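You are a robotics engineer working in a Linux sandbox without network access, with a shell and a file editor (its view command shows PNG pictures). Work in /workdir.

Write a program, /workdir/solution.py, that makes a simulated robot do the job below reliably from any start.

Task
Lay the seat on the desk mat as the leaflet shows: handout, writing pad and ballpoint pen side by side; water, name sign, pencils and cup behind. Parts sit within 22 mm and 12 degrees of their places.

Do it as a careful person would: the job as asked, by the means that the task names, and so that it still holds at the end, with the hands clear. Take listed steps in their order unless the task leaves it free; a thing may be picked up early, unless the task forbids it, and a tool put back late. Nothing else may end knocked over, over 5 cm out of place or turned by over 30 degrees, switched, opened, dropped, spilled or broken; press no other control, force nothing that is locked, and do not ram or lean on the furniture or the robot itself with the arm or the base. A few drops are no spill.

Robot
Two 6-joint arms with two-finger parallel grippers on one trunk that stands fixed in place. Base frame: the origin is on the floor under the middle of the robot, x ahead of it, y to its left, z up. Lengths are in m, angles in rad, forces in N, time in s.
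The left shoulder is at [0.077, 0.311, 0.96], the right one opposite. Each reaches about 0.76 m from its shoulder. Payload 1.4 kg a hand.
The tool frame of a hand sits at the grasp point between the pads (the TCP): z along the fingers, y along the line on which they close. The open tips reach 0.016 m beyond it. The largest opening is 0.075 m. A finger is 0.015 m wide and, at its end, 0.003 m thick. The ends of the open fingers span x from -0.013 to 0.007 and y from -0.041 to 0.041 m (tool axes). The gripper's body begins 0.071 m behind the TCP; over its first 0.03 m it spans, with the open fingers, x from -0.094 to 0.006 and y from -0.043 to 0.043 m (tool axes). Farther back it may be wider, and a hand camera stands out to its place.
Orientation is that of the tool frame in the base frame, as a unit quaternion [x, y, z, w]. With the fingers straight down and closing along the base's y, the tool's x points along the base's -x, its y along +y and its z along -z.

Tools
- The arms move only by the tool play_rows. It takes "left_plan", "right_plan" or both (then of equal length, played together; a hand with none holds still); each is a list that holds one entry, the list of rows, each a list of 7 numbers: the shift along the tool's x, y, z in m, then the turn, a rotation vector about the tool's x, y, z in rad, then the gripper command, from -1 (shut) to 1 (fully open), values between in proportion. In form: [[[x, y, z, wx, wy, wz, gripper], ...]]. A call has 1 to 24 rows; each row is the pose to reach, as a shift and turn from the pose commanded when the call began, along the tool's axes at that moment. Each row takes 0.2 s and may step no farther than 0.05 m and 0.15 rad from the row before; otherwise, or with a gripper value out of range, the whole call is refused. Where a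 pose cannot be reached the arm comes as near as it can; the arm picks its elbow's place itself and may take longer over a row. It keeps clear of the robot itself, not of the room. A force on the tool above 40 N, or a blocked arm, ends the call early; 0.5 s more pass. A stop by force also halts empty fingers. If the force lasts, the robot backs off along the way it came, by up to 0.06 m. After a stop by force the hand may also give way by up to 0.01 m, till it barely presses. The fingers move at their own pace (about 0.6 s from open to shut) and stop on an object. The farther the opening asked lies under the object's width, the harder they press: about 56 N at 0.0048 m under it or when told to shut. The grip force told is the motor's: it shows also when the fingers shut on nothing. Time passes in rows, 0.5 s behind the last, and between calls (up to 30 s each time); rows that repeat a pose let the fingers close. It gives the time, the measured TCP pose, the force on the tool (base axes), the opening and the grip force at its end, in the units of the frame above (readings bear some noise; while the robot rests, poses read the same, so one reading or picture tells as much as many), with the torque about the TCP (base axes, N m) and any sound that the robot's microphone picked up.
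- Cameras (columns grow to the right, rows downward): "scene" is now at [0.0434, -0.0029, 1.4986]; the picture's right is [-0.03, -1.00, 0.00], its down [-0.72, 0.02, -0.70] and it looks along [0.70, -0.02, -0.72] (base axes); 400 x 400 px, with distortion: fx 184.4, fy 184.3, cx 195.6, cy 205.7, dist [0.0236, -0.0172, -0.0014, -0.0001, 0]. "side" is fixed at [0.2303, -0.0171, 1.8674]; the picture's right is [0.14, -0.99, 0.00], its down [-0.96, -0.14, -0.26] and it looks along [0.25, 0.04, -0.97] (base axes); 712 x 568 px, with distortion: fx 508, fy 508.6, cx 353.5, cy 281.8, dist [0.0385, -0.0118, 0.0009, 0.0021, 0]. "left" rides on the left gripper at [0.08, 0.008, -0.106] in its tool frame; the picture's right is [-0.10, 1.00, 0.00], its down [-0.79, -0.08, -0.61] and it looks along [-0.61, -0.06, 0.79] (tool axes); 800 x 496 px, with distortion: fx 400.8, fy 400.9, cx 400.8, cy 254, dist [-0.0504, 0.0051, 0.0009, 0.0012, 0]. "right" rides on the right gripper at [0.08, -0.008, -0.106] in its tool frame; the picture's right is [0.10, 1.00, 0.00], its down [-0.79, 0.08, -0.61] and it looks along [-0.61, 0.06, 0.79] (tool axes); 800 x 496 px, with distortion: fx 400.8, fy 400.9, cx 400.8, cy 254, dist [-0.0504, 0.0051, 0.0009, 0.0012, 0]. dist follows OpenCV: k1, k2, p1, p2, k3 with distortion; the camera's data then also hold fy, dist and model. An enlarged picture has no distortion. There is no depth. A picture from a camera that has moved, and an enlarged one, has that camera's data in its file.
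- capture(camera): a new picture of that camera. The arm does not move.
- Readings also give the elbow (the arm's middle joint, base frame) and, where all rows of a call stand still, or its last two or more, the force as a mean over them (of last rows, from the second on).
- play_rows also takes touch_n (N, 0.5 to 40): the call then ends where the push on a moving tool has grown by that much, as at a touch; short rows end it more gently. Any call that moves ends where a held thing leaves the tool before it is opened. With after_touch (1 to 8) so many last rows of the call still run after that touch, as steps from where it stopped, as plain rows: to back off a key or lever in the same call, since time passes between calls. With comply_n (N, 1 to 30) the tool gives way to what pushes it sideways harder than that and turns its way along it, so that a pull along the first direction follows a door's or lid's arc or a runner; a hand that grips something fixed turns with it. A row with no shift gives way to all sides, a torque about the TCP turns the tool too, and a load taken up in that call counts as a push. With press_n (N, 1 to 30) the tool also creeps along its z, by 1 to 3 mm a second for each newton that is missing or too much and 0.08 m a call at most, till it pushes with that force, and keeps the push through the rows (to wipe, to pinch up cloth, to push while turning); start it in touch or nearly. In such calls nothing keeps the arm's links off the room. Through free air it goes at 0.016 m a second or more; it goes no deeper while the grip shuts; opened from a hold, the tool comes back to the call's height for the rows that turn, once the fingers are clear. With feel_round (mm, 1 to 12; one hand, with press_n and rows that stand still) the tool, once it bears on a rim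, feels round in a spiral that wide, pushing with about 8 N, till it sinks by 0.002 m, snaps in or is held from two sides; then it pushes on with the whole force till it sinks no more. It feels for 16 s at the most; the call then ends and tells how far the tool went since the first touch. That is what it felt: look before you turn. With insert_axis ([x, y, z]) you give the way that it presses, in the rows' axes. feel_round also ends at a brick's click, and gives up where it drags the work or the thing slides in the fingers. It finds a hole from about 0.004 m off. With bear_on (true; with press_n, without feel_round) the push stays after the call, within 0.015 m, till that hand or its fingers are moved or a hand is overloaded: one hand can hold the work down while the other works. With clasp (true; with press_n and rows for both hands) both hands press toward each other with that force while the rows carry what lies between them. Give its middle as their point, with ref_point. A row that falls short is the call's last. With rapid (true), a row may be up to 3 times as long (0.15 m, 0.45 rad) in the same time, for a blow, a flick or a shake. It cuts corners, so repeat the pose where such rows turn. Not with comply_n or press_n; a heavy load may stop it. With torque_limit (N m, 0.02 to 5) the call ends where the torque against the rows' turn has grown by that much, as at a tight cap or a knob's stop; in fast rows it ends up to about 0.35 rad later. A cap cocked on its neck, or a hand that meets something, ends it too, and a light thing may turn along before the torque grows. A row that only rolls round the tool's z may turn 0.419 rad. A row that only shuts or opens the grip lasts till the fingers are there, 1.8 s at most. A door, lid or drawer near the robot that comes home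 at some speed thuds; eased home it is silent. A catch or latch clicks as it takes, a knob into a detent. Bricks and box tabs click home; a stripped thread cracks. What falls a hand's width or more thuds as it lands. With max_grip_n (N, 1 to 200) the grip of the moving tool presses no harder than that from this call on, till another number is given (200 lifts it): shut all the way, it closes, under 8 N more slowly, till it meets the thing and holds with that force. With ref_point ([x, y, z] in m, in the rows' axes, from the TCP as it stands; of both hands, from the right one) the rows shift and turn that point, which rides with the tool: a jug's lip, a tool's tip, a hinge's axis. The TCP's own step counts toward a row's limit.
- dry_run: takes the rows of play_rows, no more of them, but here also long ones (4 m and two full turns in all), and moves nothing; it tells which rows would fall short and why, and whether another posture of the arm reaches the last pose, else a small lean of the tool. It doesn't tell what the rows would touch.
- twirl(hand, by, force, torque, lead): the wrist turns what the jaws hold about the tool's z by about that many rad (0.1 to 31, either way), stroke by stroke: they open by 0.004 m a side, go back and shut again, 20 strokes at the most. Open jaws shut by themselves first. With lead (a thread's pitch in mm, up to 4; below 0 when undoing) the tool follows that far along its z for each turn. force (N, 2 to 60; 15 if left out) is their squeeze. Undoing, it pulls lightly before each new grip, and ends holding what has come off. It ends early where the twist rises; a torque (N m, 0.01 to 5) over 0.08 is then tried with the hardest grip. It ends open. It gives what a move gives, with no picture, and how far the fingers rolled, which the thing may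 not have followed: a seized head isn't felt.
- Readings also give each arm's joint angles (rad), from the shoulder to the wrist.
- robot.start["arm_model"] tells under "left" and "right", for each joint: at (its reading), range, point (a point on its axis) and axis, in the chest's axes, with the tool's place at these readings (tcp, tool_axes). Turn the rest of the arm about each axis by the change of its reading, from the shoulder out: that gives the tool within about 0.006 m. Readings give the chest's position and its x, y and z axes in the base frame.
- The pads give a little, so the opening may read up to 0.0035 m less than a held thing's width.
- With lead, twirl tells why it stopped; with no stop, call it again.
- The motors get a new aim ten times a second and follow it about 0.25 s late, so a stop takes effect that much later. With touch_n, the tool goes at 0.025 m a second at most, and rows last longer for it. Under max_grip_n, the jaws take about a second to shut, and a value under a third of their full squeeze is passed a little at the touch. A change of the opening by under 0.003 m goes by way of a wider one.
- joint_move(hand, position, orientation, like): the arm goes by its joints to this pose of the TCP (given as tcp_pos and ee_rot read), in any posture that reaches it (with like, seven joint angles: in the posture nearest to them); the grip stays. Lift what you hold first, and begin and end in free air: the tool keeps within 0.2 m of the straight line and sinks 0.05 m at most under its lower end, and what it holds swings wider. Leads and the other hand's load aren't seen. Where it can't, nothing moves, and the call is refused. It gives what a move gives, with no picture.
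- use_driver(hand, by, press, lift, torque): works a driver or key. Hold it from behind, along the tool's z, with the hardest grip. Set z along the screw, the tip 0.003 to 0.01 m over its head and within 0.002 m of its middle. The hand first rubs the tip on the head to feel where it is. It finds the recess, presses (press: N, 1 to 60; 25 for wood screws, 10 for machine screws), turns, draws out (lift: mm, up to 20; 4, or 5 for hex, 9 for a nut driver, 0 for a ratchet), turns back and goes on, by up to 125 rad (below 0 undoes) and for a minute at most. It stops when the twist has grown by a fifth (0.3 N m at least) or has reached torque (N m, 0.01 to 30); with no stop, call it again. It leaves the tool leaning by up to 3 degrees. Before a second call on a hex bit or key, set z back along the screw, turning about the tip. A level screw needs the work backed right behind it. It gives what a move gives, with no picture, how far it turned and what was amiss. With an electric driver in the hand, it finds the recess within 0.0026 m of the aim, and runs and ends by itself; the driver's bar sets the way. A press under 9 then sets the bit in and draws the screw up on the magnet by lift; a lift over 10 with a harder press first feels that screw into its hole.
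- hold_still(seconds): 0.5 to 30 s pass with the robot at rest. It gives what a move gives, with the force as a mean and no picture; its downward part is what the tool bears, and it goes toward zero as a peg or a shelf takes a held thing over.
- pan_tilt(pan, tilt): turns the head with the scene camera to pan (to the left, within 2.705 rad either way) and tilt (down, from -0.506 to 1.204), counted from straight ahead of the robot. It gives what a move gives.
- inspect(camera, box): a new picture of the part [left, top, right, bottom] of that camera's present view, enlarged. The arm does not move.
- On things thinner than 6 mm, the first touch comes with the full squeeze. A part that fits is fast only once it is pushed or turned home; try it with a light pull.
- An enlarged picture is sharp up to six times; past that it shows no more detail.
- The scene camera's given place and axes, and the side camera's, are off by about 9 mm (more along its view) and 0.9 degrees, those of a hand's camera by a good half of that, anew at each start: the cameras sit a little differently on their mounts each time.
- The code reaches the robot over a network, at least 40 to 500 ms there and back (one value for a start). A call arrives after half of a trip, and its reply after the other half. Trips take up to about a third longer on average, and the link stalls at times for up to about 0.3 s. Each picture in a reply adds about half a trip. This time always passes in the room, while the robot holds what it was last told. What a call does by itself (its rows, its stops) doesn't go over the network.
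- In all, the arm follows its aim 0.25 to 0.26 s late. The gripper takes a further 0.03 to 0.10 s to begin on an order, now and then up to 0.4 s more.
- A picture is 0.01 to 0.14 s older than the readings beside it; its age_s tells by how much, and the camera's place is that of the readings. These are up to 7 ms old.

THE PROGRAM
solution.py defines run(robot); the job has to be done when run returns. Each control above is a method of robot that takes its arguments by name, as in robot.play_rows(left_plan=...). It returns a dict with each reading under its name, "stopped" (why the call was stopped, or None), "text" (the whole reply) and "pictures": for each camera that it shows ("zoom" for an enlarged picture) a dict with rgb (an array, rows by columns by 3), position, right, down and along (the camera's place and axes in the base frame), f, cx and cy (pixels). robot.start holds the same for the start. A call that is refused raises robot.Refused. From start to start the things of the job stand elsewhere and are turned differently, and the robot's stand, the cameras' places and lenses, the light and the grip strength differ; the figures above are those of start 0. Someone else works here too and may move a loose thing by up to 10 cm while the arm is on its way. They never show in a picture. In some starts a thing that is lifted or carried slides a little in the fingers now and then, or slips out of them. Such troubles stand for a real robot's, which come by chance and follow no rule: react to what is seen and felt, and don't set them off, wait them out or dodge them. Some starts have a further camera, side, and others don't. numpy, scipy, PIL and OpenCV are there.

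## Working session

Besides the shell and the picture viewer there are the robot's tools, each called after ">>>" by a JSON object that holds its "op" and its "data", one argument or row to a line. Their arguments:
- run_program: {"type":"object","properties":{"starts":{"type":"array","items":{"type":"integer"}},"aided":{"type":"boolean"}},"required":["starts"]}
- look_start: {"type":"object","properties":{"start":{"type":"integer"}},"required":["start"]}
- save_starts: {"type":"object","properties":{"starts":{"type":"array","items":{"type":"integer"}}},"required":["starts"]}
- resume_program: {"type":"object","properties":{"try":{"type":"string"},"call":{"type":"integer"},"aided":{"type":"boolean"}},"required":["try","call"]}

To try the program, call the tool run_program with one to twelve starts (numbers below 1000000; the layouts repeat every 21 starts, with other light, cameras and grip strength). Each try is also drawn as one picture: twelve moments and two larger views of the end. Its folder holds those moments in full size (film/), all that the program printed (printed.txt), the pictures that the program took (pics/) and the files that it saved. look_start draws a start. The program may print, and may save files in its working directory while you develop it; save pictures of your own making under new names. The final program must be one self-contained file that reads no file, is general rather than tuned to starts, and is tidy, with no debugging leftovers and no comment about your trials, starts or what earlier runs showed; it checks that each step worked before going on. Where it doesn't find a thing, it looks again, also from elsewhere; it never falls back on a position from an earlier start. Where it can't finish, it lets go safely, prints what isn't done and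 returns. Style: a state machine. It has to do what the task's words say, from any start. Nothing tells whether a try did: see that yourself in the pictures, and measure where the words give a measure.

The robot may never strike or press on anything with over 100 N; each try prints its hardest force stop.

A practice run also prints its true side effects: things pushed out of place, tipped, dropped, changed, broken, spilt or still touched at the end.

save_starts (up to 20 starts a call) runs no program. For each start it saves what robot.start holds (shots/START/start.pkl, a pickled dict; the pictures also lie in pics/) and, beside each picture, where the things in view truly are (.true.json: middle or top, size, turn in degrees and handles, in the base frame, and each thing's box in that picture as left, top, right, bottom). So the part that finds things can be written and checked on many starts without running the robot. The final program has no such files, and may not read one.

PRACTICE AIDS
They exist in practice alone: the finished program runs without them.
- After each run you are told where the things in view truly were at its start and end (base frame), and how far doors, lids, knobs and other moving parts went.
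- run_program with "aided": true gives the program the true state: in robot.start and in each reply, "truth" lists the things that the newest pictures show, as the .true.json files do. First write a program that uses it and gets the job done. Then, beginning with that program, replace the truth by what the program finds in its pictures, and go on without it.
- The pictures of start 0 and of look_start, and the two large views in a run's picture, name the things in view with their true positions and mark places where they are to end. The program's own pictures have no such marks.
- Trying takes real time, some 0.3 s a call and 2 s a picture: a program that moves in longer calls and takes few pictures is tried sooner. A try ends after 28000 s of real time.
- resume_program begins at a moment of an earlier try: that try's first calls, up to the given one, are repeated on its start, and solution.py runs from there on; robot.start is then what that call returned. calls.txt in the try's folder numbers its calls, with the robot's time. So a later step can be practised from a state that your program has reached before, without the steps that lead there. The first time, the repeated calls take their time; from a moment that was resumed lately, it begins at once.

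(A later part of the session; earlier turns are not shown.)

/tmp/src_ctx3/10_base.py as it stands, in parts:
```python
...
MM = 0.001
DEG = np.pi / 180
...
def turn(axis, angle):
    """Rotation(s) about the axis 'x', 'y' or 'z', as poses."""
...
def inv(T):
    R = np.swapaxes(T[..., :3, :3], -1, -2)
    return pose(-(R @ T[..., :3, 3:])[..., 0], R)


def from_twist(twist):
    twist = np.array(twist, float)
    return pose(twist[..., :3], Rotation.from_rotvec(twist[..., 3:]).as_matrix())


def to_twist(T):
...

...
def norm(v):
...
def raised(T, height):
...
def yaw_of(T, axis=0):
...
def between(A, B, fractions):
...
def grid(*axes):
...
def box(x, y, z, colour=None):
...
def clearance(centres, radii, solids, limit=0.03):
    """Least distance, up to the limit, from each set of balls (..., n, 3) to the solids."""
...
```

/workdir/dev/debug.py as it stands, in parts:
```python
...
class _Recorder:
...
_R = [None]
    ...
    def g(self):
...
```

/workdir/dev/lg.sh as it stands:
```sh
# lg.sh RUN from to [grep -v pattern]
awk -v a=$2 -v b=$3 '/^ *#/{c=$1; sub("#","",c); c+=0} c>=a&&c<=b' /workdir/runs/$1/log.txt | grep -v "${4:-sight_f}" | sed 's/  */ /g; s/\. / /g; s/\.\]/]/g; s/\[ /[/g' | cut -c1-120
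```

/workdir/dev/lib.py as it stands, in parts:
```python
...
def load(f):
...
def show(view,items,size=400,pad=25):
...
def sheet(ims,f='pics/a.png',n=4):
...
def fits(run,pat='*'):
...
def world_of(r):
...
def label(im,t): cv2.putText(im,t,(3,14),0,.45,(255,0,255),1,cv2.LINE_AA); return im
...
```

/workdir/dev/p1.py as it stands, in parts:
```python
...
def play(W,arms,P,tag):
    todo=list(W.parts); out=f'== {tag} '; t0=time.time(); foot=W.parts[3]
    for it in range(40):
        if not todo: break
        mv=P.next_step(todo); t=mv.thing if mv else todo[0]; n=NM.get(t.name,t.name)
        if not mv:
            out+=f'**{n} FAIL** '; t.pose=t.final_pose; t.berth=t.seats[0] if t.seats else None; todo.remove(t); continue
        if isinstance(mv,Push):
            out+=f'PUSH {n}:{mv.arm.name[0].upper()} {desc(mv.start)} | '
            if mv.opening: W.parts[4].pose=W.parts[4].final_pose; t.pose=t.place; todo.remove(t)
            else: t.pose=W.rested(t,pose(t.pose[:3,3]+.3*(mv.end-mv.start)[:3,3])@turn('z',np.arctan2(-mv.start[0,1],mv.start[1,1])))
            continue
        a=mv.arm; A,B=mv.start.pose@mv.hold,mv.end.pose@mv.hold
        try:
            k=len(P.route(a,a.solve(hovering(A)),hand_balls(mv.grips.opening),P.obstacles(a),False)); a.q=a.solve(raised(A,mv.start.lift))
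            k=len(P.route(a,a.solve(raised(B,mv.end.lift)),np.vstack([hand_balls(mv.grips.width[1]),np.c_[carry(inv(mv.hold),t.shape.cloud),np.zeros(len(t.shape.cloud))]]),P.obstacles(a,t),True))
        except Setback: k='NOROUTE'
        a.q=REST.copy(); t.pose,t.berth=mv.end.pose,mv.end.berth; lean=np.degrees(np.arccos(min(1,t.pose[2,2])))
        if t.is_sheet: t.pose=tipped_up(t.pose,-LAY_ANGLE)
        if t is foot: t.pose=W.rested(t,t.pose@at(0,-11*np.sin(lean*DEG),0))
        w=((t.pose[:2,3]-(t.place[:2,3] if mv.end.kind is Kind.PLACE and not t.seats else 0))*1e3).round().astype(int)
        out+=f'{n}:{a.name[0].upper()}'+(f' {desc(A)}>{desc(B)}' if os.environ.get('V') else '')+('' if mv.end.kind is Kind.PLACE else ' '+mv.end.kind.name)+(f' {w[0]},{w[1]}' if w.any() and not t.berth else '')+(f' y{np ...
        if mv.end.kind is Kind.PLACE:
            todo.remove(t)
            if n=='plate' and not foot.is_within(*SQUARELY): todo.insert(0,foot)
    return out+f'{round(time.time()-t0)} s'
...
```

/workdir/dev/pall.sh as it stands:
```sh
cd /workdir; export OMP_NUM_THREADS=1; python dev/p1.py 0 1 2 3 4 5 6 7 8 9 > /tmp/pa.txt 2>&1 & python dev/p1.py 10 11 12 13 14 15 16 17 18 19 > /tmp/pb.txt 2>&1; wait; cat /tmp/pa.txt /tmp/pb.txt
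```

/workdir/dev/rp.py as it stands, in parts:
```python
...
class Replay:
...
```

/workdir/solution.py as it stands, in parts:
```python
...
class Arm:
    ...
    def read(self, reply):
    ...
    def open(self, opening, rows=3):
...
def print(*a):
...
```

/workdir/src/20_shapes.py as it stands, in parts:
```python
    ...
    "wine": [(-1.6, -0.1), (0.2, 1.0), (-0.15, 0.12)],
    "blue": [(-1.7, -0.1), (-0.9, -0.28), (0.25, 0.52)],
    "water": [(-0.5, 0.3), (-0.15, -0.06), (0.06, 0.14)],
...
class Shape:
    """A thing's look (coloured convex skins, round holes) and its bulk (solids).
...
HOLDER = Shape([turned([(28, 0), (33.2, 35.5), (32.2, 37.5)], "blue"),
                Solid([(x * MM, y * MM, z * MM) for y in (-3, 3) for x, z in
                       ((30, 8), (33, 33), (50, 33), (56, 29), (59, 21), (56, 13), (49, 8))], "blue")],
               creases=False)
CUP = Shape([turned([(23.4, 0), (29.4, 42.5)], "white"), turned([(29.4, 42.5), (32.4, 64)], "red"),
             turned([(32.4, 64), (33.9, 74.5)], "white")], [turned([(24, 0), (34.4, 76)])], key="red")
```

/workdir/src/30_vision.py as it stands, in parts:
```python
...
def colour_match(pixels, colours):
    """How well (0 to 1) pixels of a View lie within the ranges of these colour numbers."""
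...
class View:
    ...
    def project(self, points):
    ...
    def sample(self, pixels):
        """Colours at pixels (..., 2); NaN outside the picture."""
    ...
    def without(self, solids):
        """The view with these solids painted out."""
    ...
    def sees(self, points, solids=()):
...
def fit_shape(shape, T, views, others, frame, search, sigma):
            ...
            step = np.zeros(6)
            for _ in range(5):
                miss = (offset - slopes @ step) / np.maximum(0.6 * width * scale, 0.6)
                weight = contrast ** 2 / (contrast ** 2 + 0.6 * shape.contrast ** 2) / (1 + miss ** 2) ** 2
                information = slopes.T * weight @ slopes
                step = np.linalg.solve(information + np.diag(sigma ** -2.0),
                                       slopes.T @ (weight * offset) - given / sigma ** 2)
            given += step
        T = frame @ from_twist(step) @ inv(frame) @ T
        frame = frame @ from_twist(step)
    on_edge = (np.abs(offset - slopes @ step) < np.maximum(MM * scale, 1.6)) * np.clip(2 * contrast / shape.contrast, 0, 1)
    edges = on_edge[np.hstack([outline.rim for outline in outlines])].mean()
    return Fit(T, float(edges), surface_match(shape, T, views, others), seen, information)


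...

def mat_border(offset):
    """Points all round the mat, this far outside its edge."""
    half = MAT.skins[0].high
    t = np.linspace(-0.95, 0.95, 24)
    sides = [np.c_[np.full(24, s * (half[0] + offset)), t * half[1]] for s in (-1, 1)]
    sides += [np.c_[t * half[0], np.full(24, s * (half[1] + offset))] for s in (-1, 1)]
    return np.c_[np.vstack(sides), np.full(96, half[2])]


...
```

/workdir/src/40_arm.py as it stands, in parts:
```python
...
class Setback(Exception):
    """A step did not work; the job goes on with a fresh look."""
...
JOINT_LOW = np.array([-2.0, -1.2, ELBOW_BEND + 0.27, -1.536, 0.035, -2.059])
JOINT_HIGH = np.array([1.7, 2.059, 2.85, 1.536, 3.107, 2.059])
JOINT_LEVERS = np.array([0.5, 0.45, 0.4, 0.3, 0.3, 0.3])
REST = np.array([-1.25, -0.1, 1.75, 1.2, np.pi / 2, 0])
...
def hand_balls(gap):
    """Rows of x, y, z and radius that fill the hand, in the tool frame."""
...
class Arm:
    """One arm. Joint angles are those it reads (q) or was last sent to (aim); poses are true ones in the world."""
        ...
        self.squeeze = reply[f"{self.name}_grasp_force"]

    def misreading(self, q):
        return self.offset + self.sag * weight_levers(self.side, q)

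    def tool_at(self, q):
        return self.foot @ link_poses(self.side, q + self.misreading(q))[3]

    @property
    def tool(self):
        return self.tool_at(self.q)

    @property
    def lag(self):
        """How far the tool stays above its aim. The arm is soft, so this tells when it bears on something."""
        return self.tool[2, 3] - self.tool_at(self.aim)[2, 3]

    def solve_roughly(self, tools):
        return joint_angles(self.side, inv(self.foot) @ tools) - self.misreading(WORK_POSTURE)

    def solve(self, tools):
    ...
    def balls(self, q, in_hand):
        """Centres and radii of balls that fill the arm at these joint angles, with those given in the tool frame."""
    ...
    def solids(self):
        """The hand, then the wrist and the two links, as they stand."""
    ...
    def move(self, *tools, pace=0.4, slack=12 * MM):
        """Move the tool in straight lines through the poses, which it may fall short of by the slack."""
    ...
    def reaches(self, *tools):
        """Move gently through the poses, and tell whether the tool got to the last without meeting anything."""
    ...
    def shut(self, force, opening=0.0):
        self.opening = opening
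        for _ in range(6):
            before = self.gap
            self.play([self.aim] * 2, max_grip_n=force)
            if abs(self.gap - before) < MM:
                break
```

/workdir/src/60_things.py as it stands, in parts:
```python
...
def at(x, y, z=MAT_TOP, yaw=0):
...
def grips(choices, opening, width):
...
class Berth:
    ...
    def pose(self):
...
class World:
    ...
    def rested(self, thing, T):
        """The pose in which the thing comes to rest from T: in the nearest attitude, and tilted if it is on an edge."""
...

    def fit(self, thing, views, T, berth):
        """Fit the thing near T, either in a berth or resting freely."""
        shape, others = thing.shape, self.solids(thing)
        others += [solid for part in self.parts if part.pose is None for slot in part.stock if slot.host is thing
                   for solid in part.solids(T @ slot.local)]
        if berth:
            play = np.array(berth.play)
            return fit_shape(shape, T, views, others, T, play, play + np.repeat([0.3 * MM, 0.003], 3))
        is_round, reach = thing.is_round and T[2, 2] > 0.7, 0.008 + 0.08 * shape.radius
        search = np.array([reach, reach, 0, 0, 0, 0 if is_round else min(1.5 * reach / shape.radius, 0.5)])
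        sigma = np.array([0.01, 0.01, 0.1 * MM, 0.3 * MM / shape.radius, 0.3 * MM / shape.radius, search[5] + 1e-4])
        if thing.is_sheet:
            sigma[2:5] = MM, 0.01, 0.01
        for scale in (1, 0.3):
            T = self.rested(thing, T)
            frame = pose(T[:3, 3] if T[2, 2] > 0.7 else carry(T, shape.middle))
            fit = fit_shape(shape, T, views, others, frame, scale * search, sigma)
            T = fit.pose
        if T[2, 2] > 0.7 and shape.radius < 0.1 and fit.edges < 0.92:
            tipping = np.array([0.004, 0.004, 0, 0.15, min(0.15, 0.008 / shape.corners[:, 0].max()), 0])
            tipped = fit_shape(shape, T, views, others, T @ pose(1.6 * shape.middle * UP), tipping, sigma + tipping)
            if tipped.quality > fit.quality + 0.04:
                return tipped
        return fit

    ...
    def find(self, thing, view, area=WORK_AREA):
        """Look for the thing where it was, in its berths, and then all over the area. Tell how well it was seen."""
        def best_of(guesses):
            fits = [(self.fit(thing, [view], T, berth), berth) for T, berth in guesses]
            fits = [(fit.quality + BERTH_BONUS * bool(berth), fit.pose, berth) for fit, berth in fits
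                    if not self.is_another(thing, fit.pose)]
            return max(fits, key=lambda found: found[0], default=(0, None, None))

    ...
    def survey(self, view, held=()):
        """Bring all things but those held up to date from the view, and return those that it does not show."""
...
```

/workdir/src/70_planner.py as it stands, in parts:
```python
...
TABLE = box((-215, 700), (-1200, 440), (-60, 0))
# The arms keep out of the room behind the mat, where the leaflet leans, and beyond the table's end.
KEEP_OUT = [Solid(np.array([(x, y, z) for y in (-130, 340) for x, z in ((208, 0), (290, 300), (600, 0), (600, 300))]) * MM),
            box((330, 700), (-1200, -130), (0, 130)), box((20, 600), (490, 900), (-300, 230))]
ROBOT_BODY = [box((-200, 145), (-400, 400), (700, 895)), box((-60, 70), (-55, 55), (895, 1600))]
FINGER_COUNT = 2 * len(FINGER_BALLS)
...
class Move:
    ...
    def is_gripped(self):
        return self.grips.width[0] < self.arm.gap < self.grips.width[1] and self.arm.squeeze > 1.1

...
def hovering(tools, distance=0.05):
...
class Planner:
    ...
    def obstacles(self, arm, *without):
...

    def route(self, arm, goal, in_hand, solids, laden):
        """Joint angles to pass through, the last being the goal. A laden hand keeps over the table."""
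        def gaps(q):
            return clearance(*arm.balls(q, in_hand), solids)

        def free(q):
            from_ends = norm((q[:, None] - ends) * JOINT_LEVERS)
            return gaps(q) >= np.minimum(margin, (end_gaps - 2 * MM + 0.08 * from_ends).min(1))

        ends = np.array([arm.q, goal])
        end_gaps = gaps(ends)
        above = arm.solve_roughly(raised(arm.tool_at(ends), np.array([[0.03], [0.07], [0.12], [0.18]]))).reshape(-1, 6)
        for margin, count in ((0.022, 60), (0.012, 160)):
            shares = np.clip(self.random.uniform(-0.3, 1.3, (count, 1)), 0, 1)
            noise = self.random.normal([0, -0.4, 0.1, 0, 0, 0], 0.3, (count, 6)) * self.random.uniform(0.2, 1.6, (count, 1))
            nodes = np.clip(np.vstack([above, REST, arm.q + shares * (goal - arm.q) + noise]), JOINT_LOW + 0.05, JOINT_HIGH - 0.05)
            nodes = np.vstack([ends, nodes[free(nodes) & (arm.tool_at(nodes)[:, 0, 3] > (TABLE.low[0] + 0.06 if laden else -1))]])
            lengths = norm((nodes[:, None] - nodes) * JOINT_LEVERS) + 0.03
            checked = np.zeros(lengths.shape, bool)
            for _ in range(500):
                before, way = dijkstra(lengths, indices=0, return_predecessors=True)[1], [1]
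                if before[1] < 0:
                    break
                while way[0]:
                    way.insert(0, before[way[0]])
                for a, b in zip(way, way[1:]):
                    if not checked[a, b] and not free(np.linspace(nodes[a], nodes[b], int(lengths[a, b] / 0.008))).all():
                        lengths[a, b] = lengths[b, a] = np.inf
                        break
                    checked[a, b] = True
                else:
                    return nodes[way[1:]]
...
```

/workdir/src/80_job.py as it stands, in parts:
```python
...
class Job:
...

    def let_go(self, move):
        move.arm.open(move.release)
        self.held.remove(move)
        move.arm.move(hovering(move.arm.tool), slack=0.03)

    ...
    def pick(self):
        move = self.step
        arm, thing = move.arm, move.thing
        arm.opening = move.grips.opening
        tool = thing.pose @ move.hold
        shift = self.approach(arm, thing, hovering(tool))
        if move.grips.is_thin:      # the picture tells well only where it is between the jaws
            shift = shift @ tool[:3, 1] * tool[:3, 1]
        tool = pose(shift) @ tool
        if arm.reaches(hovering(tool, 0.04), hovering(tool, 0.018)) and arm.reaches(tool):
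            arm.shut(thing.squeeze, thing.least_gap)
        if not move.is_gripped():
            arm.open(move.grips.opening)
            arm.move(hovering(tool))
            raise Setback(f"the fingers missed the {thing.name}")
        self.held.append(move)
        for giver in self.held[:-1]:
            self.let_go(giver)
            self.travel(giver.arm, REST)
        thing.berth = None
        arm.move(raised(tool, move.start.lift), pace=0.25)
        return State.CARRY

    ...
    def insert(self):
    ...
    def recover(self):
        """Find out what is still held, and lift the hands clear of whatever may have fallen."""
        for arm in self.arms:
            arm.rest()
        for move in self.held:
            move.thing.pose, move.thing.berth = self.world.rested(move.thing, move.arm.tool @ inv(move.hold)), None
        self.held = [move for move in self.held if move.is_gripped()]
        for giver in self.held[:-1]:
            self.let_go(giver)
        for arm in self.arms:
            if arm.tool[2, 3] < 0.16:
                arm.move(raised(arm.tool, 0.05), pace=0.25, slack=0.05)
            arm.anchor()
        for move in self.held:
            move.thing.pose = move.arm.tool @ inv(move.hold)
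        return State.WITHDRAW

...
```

```bash
cd /workdir && cat > dev/dbg.py <<'E'
"""dbg.py RUN 'python patch' : replay a run with its own solution.py after executing the patch in its namespace"""
import sys,io,contextlib
from rp import *
d='/workdir/runs/'+sys.argv[1]; G={'__name__':'__main__','out':lambda *a: sys.stderr.write(' '.join(map(str,a))+'\n'),'os':os}
exec(compile(open(d+'/solution.py').read(),'solution.py','exec'),G); exec(sys.argv[2],G)
with contextlib.redirect_stdout(io.StringIO()): G['run'](Replay(d))
E
python - <<'E'
import pickle
L=pickle.load(open('runs/016_start96/record.pkl','rb')); print([l for l in L[100][2]['text'].split('\n') if 'short' in l], L[100][2]['right_joint angles'],L[100][2]['right_elbow'])
E
sed -n '/^def between/,/^def grid/p' src/10_base.py
python dev/dbg.py 016_start97 '
np.set_printoptions(precision=3)
_m=Arm.move
def m(s,*t,**k):
    try: _m(s,*t,**k)
    except Setback:
        c=[s.tool_at(s.aim),*t]; way=np.vstack([between(a,b,np.arange(1,7)/6) for a,b in zip(c,c[1:])]); out(s.aim,s.solve(way)[[0,5,11]],apart(s.tool_at(s.solve(way)),way)[0], np.linalg.det(t[0]),t[0]); os._exit(0)
Arm.move=m'
```

```text
["right hand out of reach, approached as far as the arm can: row 4 (row 4: the arm would meet the robot's body; short by 0.008 m and 0.0 rad)"] [1.271, 0.942, 0.0, 1.122, 0.438, 1.984, 0.457] [0.1301, -0.0765, 1.118]
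def between(A, B, fractions):
    return A @ from_twist(np.multiply.outer(fractions, to_twist(inv(A) @ B)))


def grid(*axes):[-1.043 -0.005  2.282  0.89   0.554 -1.527] [[-1.036 -0.004  2.291  0.867  0.564 -1.516]
 [-1.001  0.01   2.333  0.756  0.618 -1.467]
 [-0.965  0.035  2.372  0.652  0.558 -1.393]] [0.    0.    0.    0.    0.    0.    0.014 0.014 0.014 0.014 0.014 0.014] 1.1480589354928774 [[-0.517 -0.516  0.738 -0.173]
 [-0.298  0.916  0.432 -0.427]
 [-0.859  0.004 -0.599  0.144]
 [ 0.     0.     0.     1.   ]]
```

```bash
cd /workdir && cat > /tmp/v.py <<'E'
import sys; sys.path.insert(0,'dev')
from lib import *
class R: pass
res=[]
for f in sorted(glob.glob('runs/01[456]*/record.pkl')):
    L=pickle.load(open(f,'rb')); r=R(); r.start=L[0][2]
    for h in('left','right'):
        a=Arm(r,h); I=[i for i,(n,k,x) in enumerate(L) if isinstance(x,dict) and f'{h}_plan' in k]; q=np.array([np.delete(L[i][2][f'{h}_joint angles'],2) for i in I])
        c,rad=a.balls(q,hand_balls(.03)); g=clearance(c,rad,ROBOT_BODY[1:],.06)
        res+=[(round(g[k]*1e3,1),f[5:17],I[k],h[0],q[k,:2].round(2)) for k in np.argsort(g)[:1]]
print(*sorted(res,key=lambda x:x[0])[:7],sep='\n')
E
python /tmp/v.py; sed -n '/^def inv/,/^def carry/p' src/10_base.py
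```

```text
(np.float64(2.2), '016_start96/', 102, 'r', array([1.29, 0.87]))
(np.float64(13.5), '015_start64/', 358, 'r', array([1.23, 1.17]))
(np.float64(16.4), '016_start99/', 262, 'l', array([1.19, 1.16]))
(np.float64(17.1), '016_start103', 245, 'l', array([1.18, 1.18]))
(np.float64(17.2), '016_start91/', 439, 'l', array([1.22, 0.9 ]))
(np.float64(19.7), '016_start96/', 471, 'l', array([1.18, 1.13]))
(np.float64(22.4), '016_start101', 483, 'r', array([1.14, 1.13]))
def inv(T):
    R = np.swapaxes(T[..., :3, :3], -1, -2)
    return pose(-(R @ T[..., :3, 3:])[..., 0], R)


def from_twist(twist):
    twist = np.array(twist, float)
    return pose(twist[..., :3], Rotation.from_rotvec(twist[..., 3:]).as_matrix())


def to_twist(T):
    return np.concatenate([T[..., :3, 3], Rotation.from_matrix(T[..., :3, :3]).as_rotvec()], -1)


def carry(T, points):
```

```bash
cd /workdir && cat > dev/h1.py <<'E'
from lib import *
for run,pat in (('016_start98','0681*survey'),('016_start98','0708*survey'),('016_start98','0734*survey'),('016_start100','06*survey'),('016_start102','058*survey'),('016_start96','067*survey')):
  for r in fits(run,pat):
    W,arms,P=world_of(r); h=W.parts[9]; v=r.views[0]; o=''
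    for yaw in range(0,360,36):
        f=W.fit(h,[v],h.pose@turn('z',yaw*DEG),None); o+=' %.0f:%.0f/%.0f'%(np.degrees(yaw_of(f.pose)),f.edges*100,f.colour*100)
    print(run[4:],pat[:4],o)
E
python dev/h1.py
```

```text
start98 0681  -91:87/73 -73:85/68 -38:83/81 22:85/81 70:86/62 92:86/64 126:71/60 144:67/71 -168:67/69 -119:67/54
start98 0708  -47:78/81 -12:81/83 19:79/80 74:85/74 97:81/79 127:75/78 -180:74/82 -146:74/76 -91:95/76 -91:95/76
start98 0734  -106:77/72 -49:74/81 -21:73/84 14:76/79 43:77/76 76:79/73 125:67/78 137:65/80 -156:73/81 -135:83/80
start100 06*s  -90:86/77 -52:82/79 -19:88/79 17:95/69 66:84/58 105:75/55 105:76/55 175:64/69 -165:67/64 -119:70/49
start102 058*  -89:86/73 -59:83/72 -25:83/79 25:85/80 74:87/60 95:80/68 128:75/57 163:63/73 -166:62/70 -123:73/48
start96 067*  -88:88/67 -66:80/59 -16:91/68 14:88/71 71:79/54 71:81/54 144:65/57 138:63/56 -146:66/58 -115:74/50
```

```bash
cd /workdir && cat > /tmp/e.py <<'E'
import sys; sys.path.insert(0,'dev'); from ed import *
sub('30','''        T = frame @ from_twist(step) @ inv(frame) @ T
''','''        T = rigid(frame @ from_twist(step) @ inv(frame) @ T)
''')
sub('10','def carry(T, points):','''def rigid(T):
    """The pose without the rounding errors that products of poses gather."""
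    return from_twist(to_twist(T))


def carry(T, points):''')
sub('70','box((-60, 70), (-55, 55), (895, 1600))','box((-60, 78), (-58, 58), (895, 1600))')
sub('20','CUP = Shape(','''HANDLE_LINE = np.array([(x, 0, z) for x, z in ((39, 31), (43, 31), (47, 31), (51, 30), (54, 27), (56, 22), (54, 16),
                                               (50, 12), (44, 11))]) * MM
CUP = Shape(''')
sub('30','def mat_border(','''def turned_to_handle(T, view):
    """The holder's pose, turned to where its handle shows. The outline, being mostly round, tells little of that."""
    view, poses = view.without([HOLDER.skins[0].at(T)]), T @ turn("z", np.arange(0, 360, 2) * DEG)
    shown = colour_match(view.sample(view.project(carry(poses, HANDLE_LINE))), HOLDER.key).mean(1)
    shown = uniform_filter1d(shown, 3, mode="wrap")
    return poses[shown.argmax()] if shown.max() > 0.25 else T


def mat_border(''')
sub('60','''            T = self.rested(thing, T)
            frame''','''            T = self.rested(thing, turned_to_handle(T, view) if shape is HOLDER and scale < 1 else T)
            frame''')
sub('60','def fit(self, thing, views, T, berth):','def fit(self, thing, view, T, berth):')
sub('60','shape, others = thing.shape, self.solids(thing)','shape, views, others = thing.shape, [view], self.solids(thing)')
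sub('60','self.fit(thing, [view], T, berth)','self.fit(thing, view, T, berth)')
sub('60','shape.radius < 0.1 and fit.edges < 0.92:','shape.radius < 0.1 and fit.edges < 0.92 and not (thing.set_down or shape is HOLDER):')
cut('80','        if arm.reaches(hovering(tool, 0.04)','        for giver in self.held[:-1]:\n            self.let_go(giver)\n            self.travel','''        is_there = arm.reaches(hovering(tool, 0.04), hovering(tool, 0.018)) and arm.reaches(tool)
        self.held.append(move)
        if is_there:
            arm.shut(thing.squeeze, thing.least_gap)
        if not move.is_gripped():
            self.let_go(move, move.grips.opening)
            raise Setback(f"the fingers missed the {thing.name}")
''')
sub('80','''    def let_go(self, move):
        move.arm.open(move.release)''','''    def let_go(self, move, opening=0):
        move.arm.open(max(move.release, move.arm.gap + 5 * MM, opening))''')
sub('80','''        if not move.is_gripped():
            raise Setback(f"the {thing.name} has left''','''        if not arm.is_holding:
            raise Setback(f"the {thing.name} has left''')
sub('80','if move.is_gripped()]','if move.arm.is_holding]')
sub('70','self.grips.width[1] and self.arm.squeeze > 1.1','self.grips.width[1] and self.arm.is_holding')
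sub('40','''    def solve_roughly(''','''    @property
    def is_holding(self):
        return self.gap > 0.9 * MM and self.squeeze > 1.1

    def solve_roughly(''')
sub('40','''            if abs(self.gap - before) < MM:
''','''            if abs(self.gap - before) < MM and self.squeeze > 1.1:
''')
E
python /tmp/e.py; sed -i 's/W.fit(\([a-z]*\),\[\([a-z]*\)\]/W.fit(\1,\2/' dev/*.py; cat > dev/h1.py <<'E'
from lib import *
for run in sorted(os.listdir('/tmp/fits'))[4:]:
  o=[]; last=None
  for r in fits(run,'*survey'):
    W,arms,P=world_of(r); h=W.parts[9]; v=r.views[0]
    if h.pose is None: continue
    key=(h.pose[:2,3]//.02).tolist(),bool(W.parts[10].berth)
    if key==last: continue
    last=key; T=h.pose; ys=[]
    for yaw in (0,120,240):
        f=W.fit(h,v,T@turn('z',yaw*DEG),None); ys.append((np.degrees(yaw_of(f.pose)-yaw_of(T))+180)%360-180)
    o.append('%.0f'%np.degrees(yaw_of(T))+('' if np.abs(ys).max()<4 else '@'+r.name[:4]+str(np.round(ys).astype(int))))
  print(run,*o)
E
python dev/h1.py
```

```text
014_start42 110 -120@0154[5 5 5]
014_start44 111 -30@0156[   1  119 -117]
014_start45 -125 -135 -135
014_start51 -44 -90 -88 -90
014_start52 83 -90 -90
014_start56 171 -165
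015_start63 110 110 30 -75 -90 -91
015_start64 -84 180 177 -90 -87
015_start65 112 -30@0148[  2 139   2]
015_start66 -126 -150 -152 165 -90 -90
015_start68 -26 -60
015_start69 28 -90 -89 -90 -95 -98 -97
015_start71 21 20 -120 -118
015_start73 85 -75 -75 -90 -90
016_start100 -147 -135 -137 -90 -90
016_start102 78 -120 -90 -89
016_start96 162 120 119 120 119 120 119 120 120 120 -90 -90@0595[-165 -165 -165] -90 -90
016_start98 171 -165 -90 -91 -45@0708[-48 -48 -48]
```

```bash
cd /workdir && cat > dev/s2.py <<'E'
"""s2.py RUN/call/partindex ... : redo that survey with the current src and show the part"""
from lib import *
ims=[]; S=int(os.environ.get('S',300))
for a in sys.argv[1:]:
  run,pat,k=a.split('/')
  for r in fits('*'+run,pat+'*survey'):
    W,arms,P=world_of(r); un=W.survey(r.views[0]); h=W.parts[int(k)]; q=W.find(h,r.views[0])
    print(a,h.name,(to_twist(h.pose)*[1e3,1e3,1e3,57,57,57]).round(),bool(h.berth),'q%.2f'%q,[t.name for t in un])
    ims.append(label(show(r.views[0],[(h.shape,h.pose,W.solids(h))],S,int(os.environ.get('PAD',25))),a))
sheet(ims,n=min(len(ims),1500//S))
E
python dev/s2.py 44/0156/9 65/0148/9 96/0595/9; sh dev/lg.sh 016_start96 560 630 'lag\|fit_held\|carry\|set_d' | cut -c1-100
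```

```text
44/0156/9 cup holder [  13. -564.    0.    0.   -0.  -29.] False q0.76 []
65/0148/9 cup holder [  12. -567.    0.    0.   -0.  -28.] False q0.74 []
96/0595/9 cup holder [  15. -542.    0.    0.   -0.  104.] False q0.62 []
#566 t971 choose off [6 29 1] False
#566 t971 pick cup holder right h74t33>h-90t30 ASIDE [120 -146 3]>[10 -540 0]
 #569 sight HOLDER 70/76/100 0 -1 0 0 0 0
#595 t1018 choose off [2 25 -0] False
#595 t1018 pick cup holder right h-104t33>h60t35 PLACE [17 -540 0]>[117 -150 3]
 #598 sight HOLDER 79/79/100 -3 6 0 0 0 0
#624 t1064 choose off [4 2 -0] False
#624 t1064 pick cup left h-15t50>h-0t53 PLACE [-54 319 5]>[122 -147 6]
 #627 sight CUP 78/79/88 -1 1 0 0 0 0
```

View /workdir/pics/a.png

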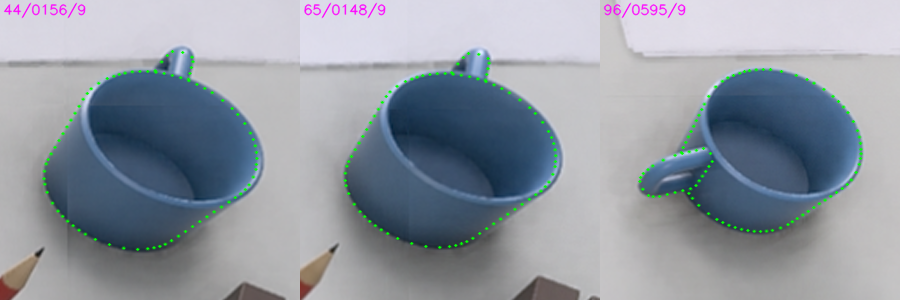

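```bash
cd /workdir && cat > /tmp/e.py <<'E'
import sys; sys.path.insert(0,'dev'); from ed import *
cut('30','def turned_to_handle(','def mat_border(','''def turned_to_handle(T, view, others):
    """The holder's pose, turned to where its handle shows. The outline, being mostly round, tells little of that."""
    def blueness(view, points):
        return view.sample(view.project(points)) @ [-1, 0, 1]

    yaws = np.arange(0, 360, 2) * DEG
    points = carry(T @ turn("z", yaws), HANDLE_LINE).reshape(-1, 3)
    body = max(np.median(np.nan_to_num(blueness(view, carry(T, HOLDER.spot)))), 0.3)
    likeness = np.nan_to_num(np.clip(blueness(view.without([HOLDER.skins[0].at(T)]), points) / body - 0.55, -0.15, 0.3))
    score = (likeness * view.sees(points, others)).reshape(len(yaws), -1).sum(1) + 0.1 * np.exp(-8 * np.sin(yaws / 2))
    return T @ turn("z", yaws[uniform_filter1d(score, 3, mode="wrap").argmax()])


''')
sub('60','turned_to_handle(T, view)','turned_to_handle(T, view, others)')
E
python /tmp/e.py; python dev/h1.py; cat > /tmp/v.py <<'E'
import sys; sys.path.insert(0,'dev')
from lib import *
for run in sorted(os.listdir('/tmp/fits'))[4:]:
  C=[];M=[]
  for r in list(fits(run,'*[02468]_survey')):
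    W,arms,P=world_of(r); h=W.parts[9]; v=r.views[0]
    if h.pose is None or W.parts[10].berth: continue
    p=carry(h.pose,HOLDER.spot); p=p[v.sees(p,W.solids(h))]; c=v.sample(v.project(p)); C.append(np.nanmedian(np.c_[c.mean(1),c[:,0]-c[:,1],c[:,2]-c[:,1]],0))
    c=v.sample(v.project(grid([.09,.12,.15],[-.19,-.17,-.12],[.003]))); M.append(np.nanmedian(np.c_[c.mean(1),c[:,0]-c[:,1],c[:,2]-c[:,1]],0))
  print(run[4:],np.min(C,0)[1:],np.max(C,0)[1:],np.median(M,0))
E
python /tmp/v.py
```

```text
014_start42 110 -120@0154[5 5 5]
014_start44 111 -30
014_start45 -125 -135 -135
014_start51 -44 -90 -88 -90
014_start52 83 -90 -90
014_start56 171 -165
015_start63 110 110 30 -75 -90 -91
015_start64 -84 180 177 -90 -87
015_start65 112 -30
015_start66 -126 -150 -152 165 -90 -90
015_start68 -26 -60
015_start69 28 -90 -89 -90 -95 -98 -97
015_start71 21 20 -120 -118
015_start73 85 -75 -75 -90 -90
016_start100 -147 -135 -137 -90 -90
016_start102 78 -120 -90 -89
016_start96 162 120 119 120 119 120 119 120 120 120 -90 -90@0595[-165 -165 -165] -90 -90
016_start98 171 -165 -90 -91 -45@0708[-48 -48 -48]
start42 [-0.45  0.35] [-0.4   0.36] [-0.5  -0.1   0.15]
start44 [nan nan] [nan nan] [-0.51 -0.07  0.12]
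start45 [-0.45  0.35] [-0.37  0.37] [-0.72 -0.11  0.14]
start51 [-0.42  0.31] [-0.32  0.36] [-0.58 -0.08  0.13]
start52 [-0.35  0.28] [-0.3   0.33] [-0.47 -0.06  0.11]
start56 [nan nan] [nan nan] [-0.54 -0.08  0.12]
start63 [-0.45  0.33] [-0.31  0.37] [-0.59 -0.08  0.13]
start64 [-0.44  0.3 ] [-0.34  0.35] [-0.57 -0.1   0.15]
start65 [nan nan] [nan nan] [-0.48 -0.09  0.15]
start66 [-0.47  0.3 ] [-0.25  0.39] [-0.69 -0.09  0.14]
start68 [-0.43  0.32] [-0.34  0.34] [-0.6  -0.09  0.13]
start69 [-0.46  0.32] [-0.32  0.37] [-0.59 -0.09  0.15]
start71 [-0.42  0.29] [-0.29  0.35] [0.24 0.   0.07]
start73 [-0.43  0.01] [-0.01  0.36] [-0.51 -0.08  0.12]
start100 [-0.44  0.33] [-0.35  0.36] [-0.55 -0.1   0.13]
start102 [-0.42  0.32] [-0.33  0.36] [-0.5  -0.06  0.11]
start96 [-0.43  0.3 ] [-0.29  0.37] [-0.46 -0.08  0.13]
start98 [-0.44  0.29] [-0.31  0.35] [-0.57 -0.1   0.14]
numpy/lib/_nanfunctions_impl.py:1214: RuntimeWarning: Mean of empty slice
  return np.nanmean(a, axis, out=out, keepdims=keepdims)
```

```bash
cd /workdir && cat > /tmp/e.py <<'E'
import sys; sys.path.insert(0,'dev'); from ed import *
sub('20','(-0.9, -0.28), (0.25, 0.52)','(-0.9, -0.23), (0.22, 0.52)')
cut('70','    def route(','            checked = np.zeros','''    def route(self, arm, goal, in_hand, solids, laden):
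        """Joint angles to pass through, the last being the goal. A laden hand keeps low, level and over the table."""
        def gaps(q):
            return clearance(*arm.balls(q, in_hand), solids)

        def free(q):
            from_ends = norm((q[:, None] - ends) * JOINT_LEVERS)
            return gaps(q) >= np.minimum(margin, (end_gaps - 2 * MM + 0.08 * from_ends).min(1))

        ends = np.array([arm.q, goal])
        end_gaps, end_tools = gaps(ends), arm.tool_at(ends)
        above = arm.solve_roughly(raised(end_tools, np.array([[0.03], [0.07], [0.12], [0.18]]))).reshape(-1, 6)
        for margin, count in ((0.022, 80), (0.012, 160)):
            shares = np.clip(self.random.uniform(-0.3, 1.3, (count, 1)), 0, 1)
            noise = self.random.normal([0, -0.4, 0.1, 0, 0, 0], 0.3, (count, 6)) * self.random.uniform(0.2, 1.6, (count, 1))
            places = between(*end_tools, shares[:, 0])[:, :3, 3] + noise[:, [0, 3, 1]] * [0.25, 0.15, -0.15]
            turns = between(*end_tools, shares[:, 0] ** self.random.random(count))[:, :3, :3]
            nodes = np.vstack([above, REST, arm.q + shares * (goal - arm.q) + noise, arm.solve_roughly(pose(places, turns))])
            nodes = np.clip(nodes, JOINT_LOW + 0.05, JOINT_HIGH - 0.05)
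            nodes = np.vstack([ends, nodes[free(nodes) & (arm.tool_at(nodes)[:, 0, 3] > (TABLE.low[0] + 0.06 if laden else -1))]])
            tools = arm.tool_at(nodes)
            care = 0.5 + laden * (3 * tools[:, 2, 3] + 2 * norm(tools[:, 2, :3] - tools[1, 2, :3]) ** 2)
            lengths = norm((nodes[:, None] - nodes) * JOINT_LEVERS) * (care[:, None] + care) + 0.03
''')
sub('dev/p1.py','''            k=len(P.route(a,a.solve(raised(B,mv.end.lift)),np.vstack([hand_balls(mv.grips.width[1]),np.c_[carry(inv(mv.hold),t.shape.cloud),np.zeros(len(t.shape.cloud))]]),P.obstacles(a,t),True))
''','''            t1=time.time(); k=P.route(a,a.solve(raised(B,mv.end.lift)),np.vstack([hand_balls(mv.grips.width[1]),np.c_[carry(inv(mv.hold),t.shape.cloud),np.zeros(len(t.shape.cloud))]]),P.obstacles(a,t),True)
            if os.environ.get('R'): print(n,'%.1fs'%(time.time()-t1),*['(%.0f,%.0f,%.0f t%.0f)'%(*(carry(T,t.shape.middle)[:2]*1e3),carry(T,t.shape.corners)[:,2].min()*1e3,np.degrees(np.arccos(min(1,T[2,2])))) for T in a.tool_at(np.vstack([a.q,k]))@inv(mv.hold)])
            k=len(k)
''')
E
python /tmp/e.py; R=1 python dev/p1.py 8 10 | cut -c1-150
```

```text
foot 0.0s (81,-3,33 t0) (-13,288,35 t0)
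holder 1.7s (-27,131,33 t0) (-27,131,63 t0) (96,-561,193 t6) (34,-551,30 t0)
handout 0.0s (-58,-257,68 t90) (-36,-137,80 t68) (19,27,38 t35) (-40,120,33 t25)
pad 0.0s (-56,-302,68 t90) (-51,-245,78 t79) (-6,-155,47 t52) (-40,-54,33 t25)
pen 0.0s (67,359,44 t90) (65,352,51 t90) (-40,-175,33 t90)
foot 0.0s (-13,288,35 t0) (56,191,34 t5) (119,55,33 t7)
plate 0.0s (-55,-347,63 t0) (-95,-85,180 t0)
plate 0.0s (-95,-85,180 t0) (116,55,45 t3)
bottle 0.1s (-85,-614,30 t0) (-85,-614,60 t0) (108,-120,33 t0)
bottle 0.2s (108,-120,33 t0) (168,-34,109 t11) (170,145,103 t14) (138,191,44 t0) (120,177,33 t0)
block 0.1s (-72,-466,30 t8) (-71,-497,65 t8) (-110,-600,30 t0)
block 0.0s (-110,-600,30 t0) (-35,-642,59 t0) (115,-70,33 t0)
pencil 1.1s (-145,-410,63 t0) (-137,-396,71 t0) (115,-84,57 t0)
pencil2 0.5s (-109,-409,63 t0) (99,-257,158 t12) (166,-20,59 t6) (115,-56,57 t0)
holder 0.0s (34,-551,30 t0) (117,-163,33 t0)
cup 0.3s (-147,337,35 t0) (26,-91,100 t0) (102,-158,79 t0) (117,-150,60 t0)
== 8 [0.46 0.12] foot:L ASIDE -13,288 | holder:R ASIDE 40,-540 | handout:R | pad:R | pen:L | foot:L -3,0 y0 lean7 | plate:R AIR -95,-85 | plate:L lean
holder 1.7s (-151,198,33 t0) (101,-404,199 t21) (-13,-594,121 t0) (10,-583,30 t0)
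handout 0.0s (-72,-256,68 t90) (-67,-151,86 t72) (-27,-62,75 t51) (-40,120,33 t25)
pad 0.0s (-72,-301,68 t90) (-74,-211,113 t62) (-39,-123,45 t41) (-40,-54,33 t25)
pen 0.1s (68,363,44 t90) (86,347,59 t90) (106,167,70 t90) (-40,-175,33 t90)
foot 0.0s (149,69,33 t0) (101,54,33 t13)
plate 0.0s (-73,-346,63 t0) (-63,-151,95 t0) (-125,-115,180 t0)
plate 0.0s (-125,-115,180 t0) (96,54,45 t6)
bottle 0.3s (187,-117,30 t0) (173,-70,91 t0) (150,199,89 t0) (120,177,33 t0)
block 0.5s (-122,-537,30 t0) (-96,-564,59 t0) (157,-256,92 t0) (120,-75,33 t0)
pencil 0.5s (-166,-404,63 t0) (-142,-382,89 t0) (120,-89,57 t0)
pencil2 0.1s (-130,-405,63 t0) (97,-52,88 t0) (120,-61,57 t0)
holder 0.0s (10,-583,30 t0) (130,-317,51 t0) (112,-168,33 t0)
cup 0.3s (-136,318,35 t0) (36,-60,72 t0) (74,-179,97 t7) (112,-155,60 t0)
== 10 [0.56 0.08] holder:R ASIDE 10,-570 | handout:R | pad:R | pen:L | PUSH foot:L h-46t54 | foot:L -21,-1 y10 lean13 | plate:R AIR -125,-115 | plate:
```

```bash
cd /workdir && cat > /tmp/e.py <<'E'
import sys; sys.path.insert(0,'dev'); from ed import *
sub('70','''        above = arm.solve_roughly(raised(end_tools, np.array([[0.03], [0.07], [0.12], [0.18]]))).reshape(-1, 6)
''','''        turning = pose(end_tools[0, :3, 3], between(*end_tools, np.array([0.4, 0.7]))[:, :3, :3])
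        above = arm.solve_roughly(raised(np.vstack([end_tools, turning]), np.c_[[0.01, 0.03, 0.07, 0.12, 0.18]])).reshape(-1, 6)
''')
sub('70','''# The arms keep out of the room behind the mat, where the leaflet leans, and beyond the table's end.
''','''# The arms keep out of the room behind the mat, where the leaflet leans, off the rest of the table, and beyond its end.
''')
sub('70','box((330, 700), (-1200, -130), (0, 130)), box(','box((330, 700), (-1200, -130), (0, 130)), box((60, 700), (-1200, -660), (0, 30)),\n            box(')
sub('70','2 * norm(tools[:, 2, :3] - tools[1, 2, :3]) ** 2','3 * norm(tools[:, 2, :3] - tools[1, 2, :3]) ** 2')
E
python /tmp/e.py; R=1 python dev/p1.py 8 10 | grep '^handout\|^pad' | cut -c1-150
cat > dev/slip.py <<'E'

# ---- development only: let things slip on purpose
_rng = np.random.default_rng()
_SLIP = {}
_play = Arm.play
def _p(self, path, openings=None, **options):
    J = _R[1]; who = [f.name for f in _tb.extract_stack(limit=6)]
    mine = [m for m in J.held if m.arm is self]
    if not _SLIP:
        r = np.random.default_rng(int(abs(sum(_R[0].start['left_joint angles']) * 1e5 + _R[0].start['pictures']['scene']['cx'] * 100)))
        for p in J.world.parts: _SLIP[p.name] = r.uniform(0.15, 1) if r.random() < _P.get(p.name.split()[-1], 0) else -1
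    if len(J.held) == 1 and mine and 'follow' in who and ('carry' in who or 'pick' in who):
        n = mine[0].thing.name; u = _SLIP[n]
        if u > 0 and (u < 0.3 or 'carry' in who):
            k = int(len(path) * (u / 0.3 if u < 0.3 else (u - 0.3) / 0.7)); _SLIP[n] = -1
            path = np.array(path)[:k + 4]; keep = self.opening
            path = np.vstack([path] + [path[-1]] * (k + 4 - len(path)))
            _play(self, path, np.where(np.arange(len(path)) < max(k - 1, 0), keep, self.gap + (0.02 if mine[0].thing.is_sheet else 0.012)))
            T = self.tool_at(path[k]) @ inv(mine[0].hold)
            _play(self, [self.aim] * 3)
            raise Setback(f'INJECTED {n} at {(carry(T, mine[0].thing.shape.middle) * 1e3).round()} t{np.degrees(np.arccos(min(1, T[2, 2]))):.0f}')
    _play(self, path, openings, **options)
Arm.play = _p
E
cat dev/build.sh
```

```text
handout 0.0s (-58,-257,68 t90) (-21,-120,113 t59) (-22,56,54 t35) (-40,120,33 t25)
pad 0.0s (-56,-302,68 t90) (-58,-165,145 t52) (-5,-103,53 t41) (-40,-54,33 t25)
handout 0.1s (-72,-256,68 t90) (-67,-151,86 t72) (-27,-62,75 t51) (-30,79,73 t32) (-40,120,33 t25)
pad 0.0s (-72,-301,68 t90) (-74,-211,113 t62) (-39,-123,45 t41) (-40,-54,33 t25)
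#!/bin/sh
# usage: dev/build.sh [final]
cd /workdir
python - "$@" <<'P'
import glob,sys
parts=[open(f).read().strip('\n') for f in sorted(glob.glob('src/*.py'))]
if 'final' not in sys.argv: parts+=[open(f).read() for f in ['dev/debug.py']+sys.argv[1:]]
open('solution.py','w').write('\n\n\n'.join(parts)+'\n'); compile(open('solution.py').read(),'solution.py','exec')
P
```

```bash
cd /workdir && cat > /tmp/e.py <<'E'
import sys; sys.path.insert(0,'dev'); from ed import *
cut('70','        turning = pose(end_tools','        for margin','''        above = arm.solve_roughly(raised(end_tools, np.c_[[0.03, 0.07, 0.12, 0.18]])).reshape(-1, 6)
''')
E
python /tmp/e.py; echo "_P=dict(handout=.6,pad=.6,pen=.5,foot=.6,plate=.5,bottle=.6,block=.7,pencil=.4,holder=.7,cup=.8)" > dev/cfg.py; sh dev/build.sh dev/slip.py dev/cfg.py
```

```text
(no output)
```

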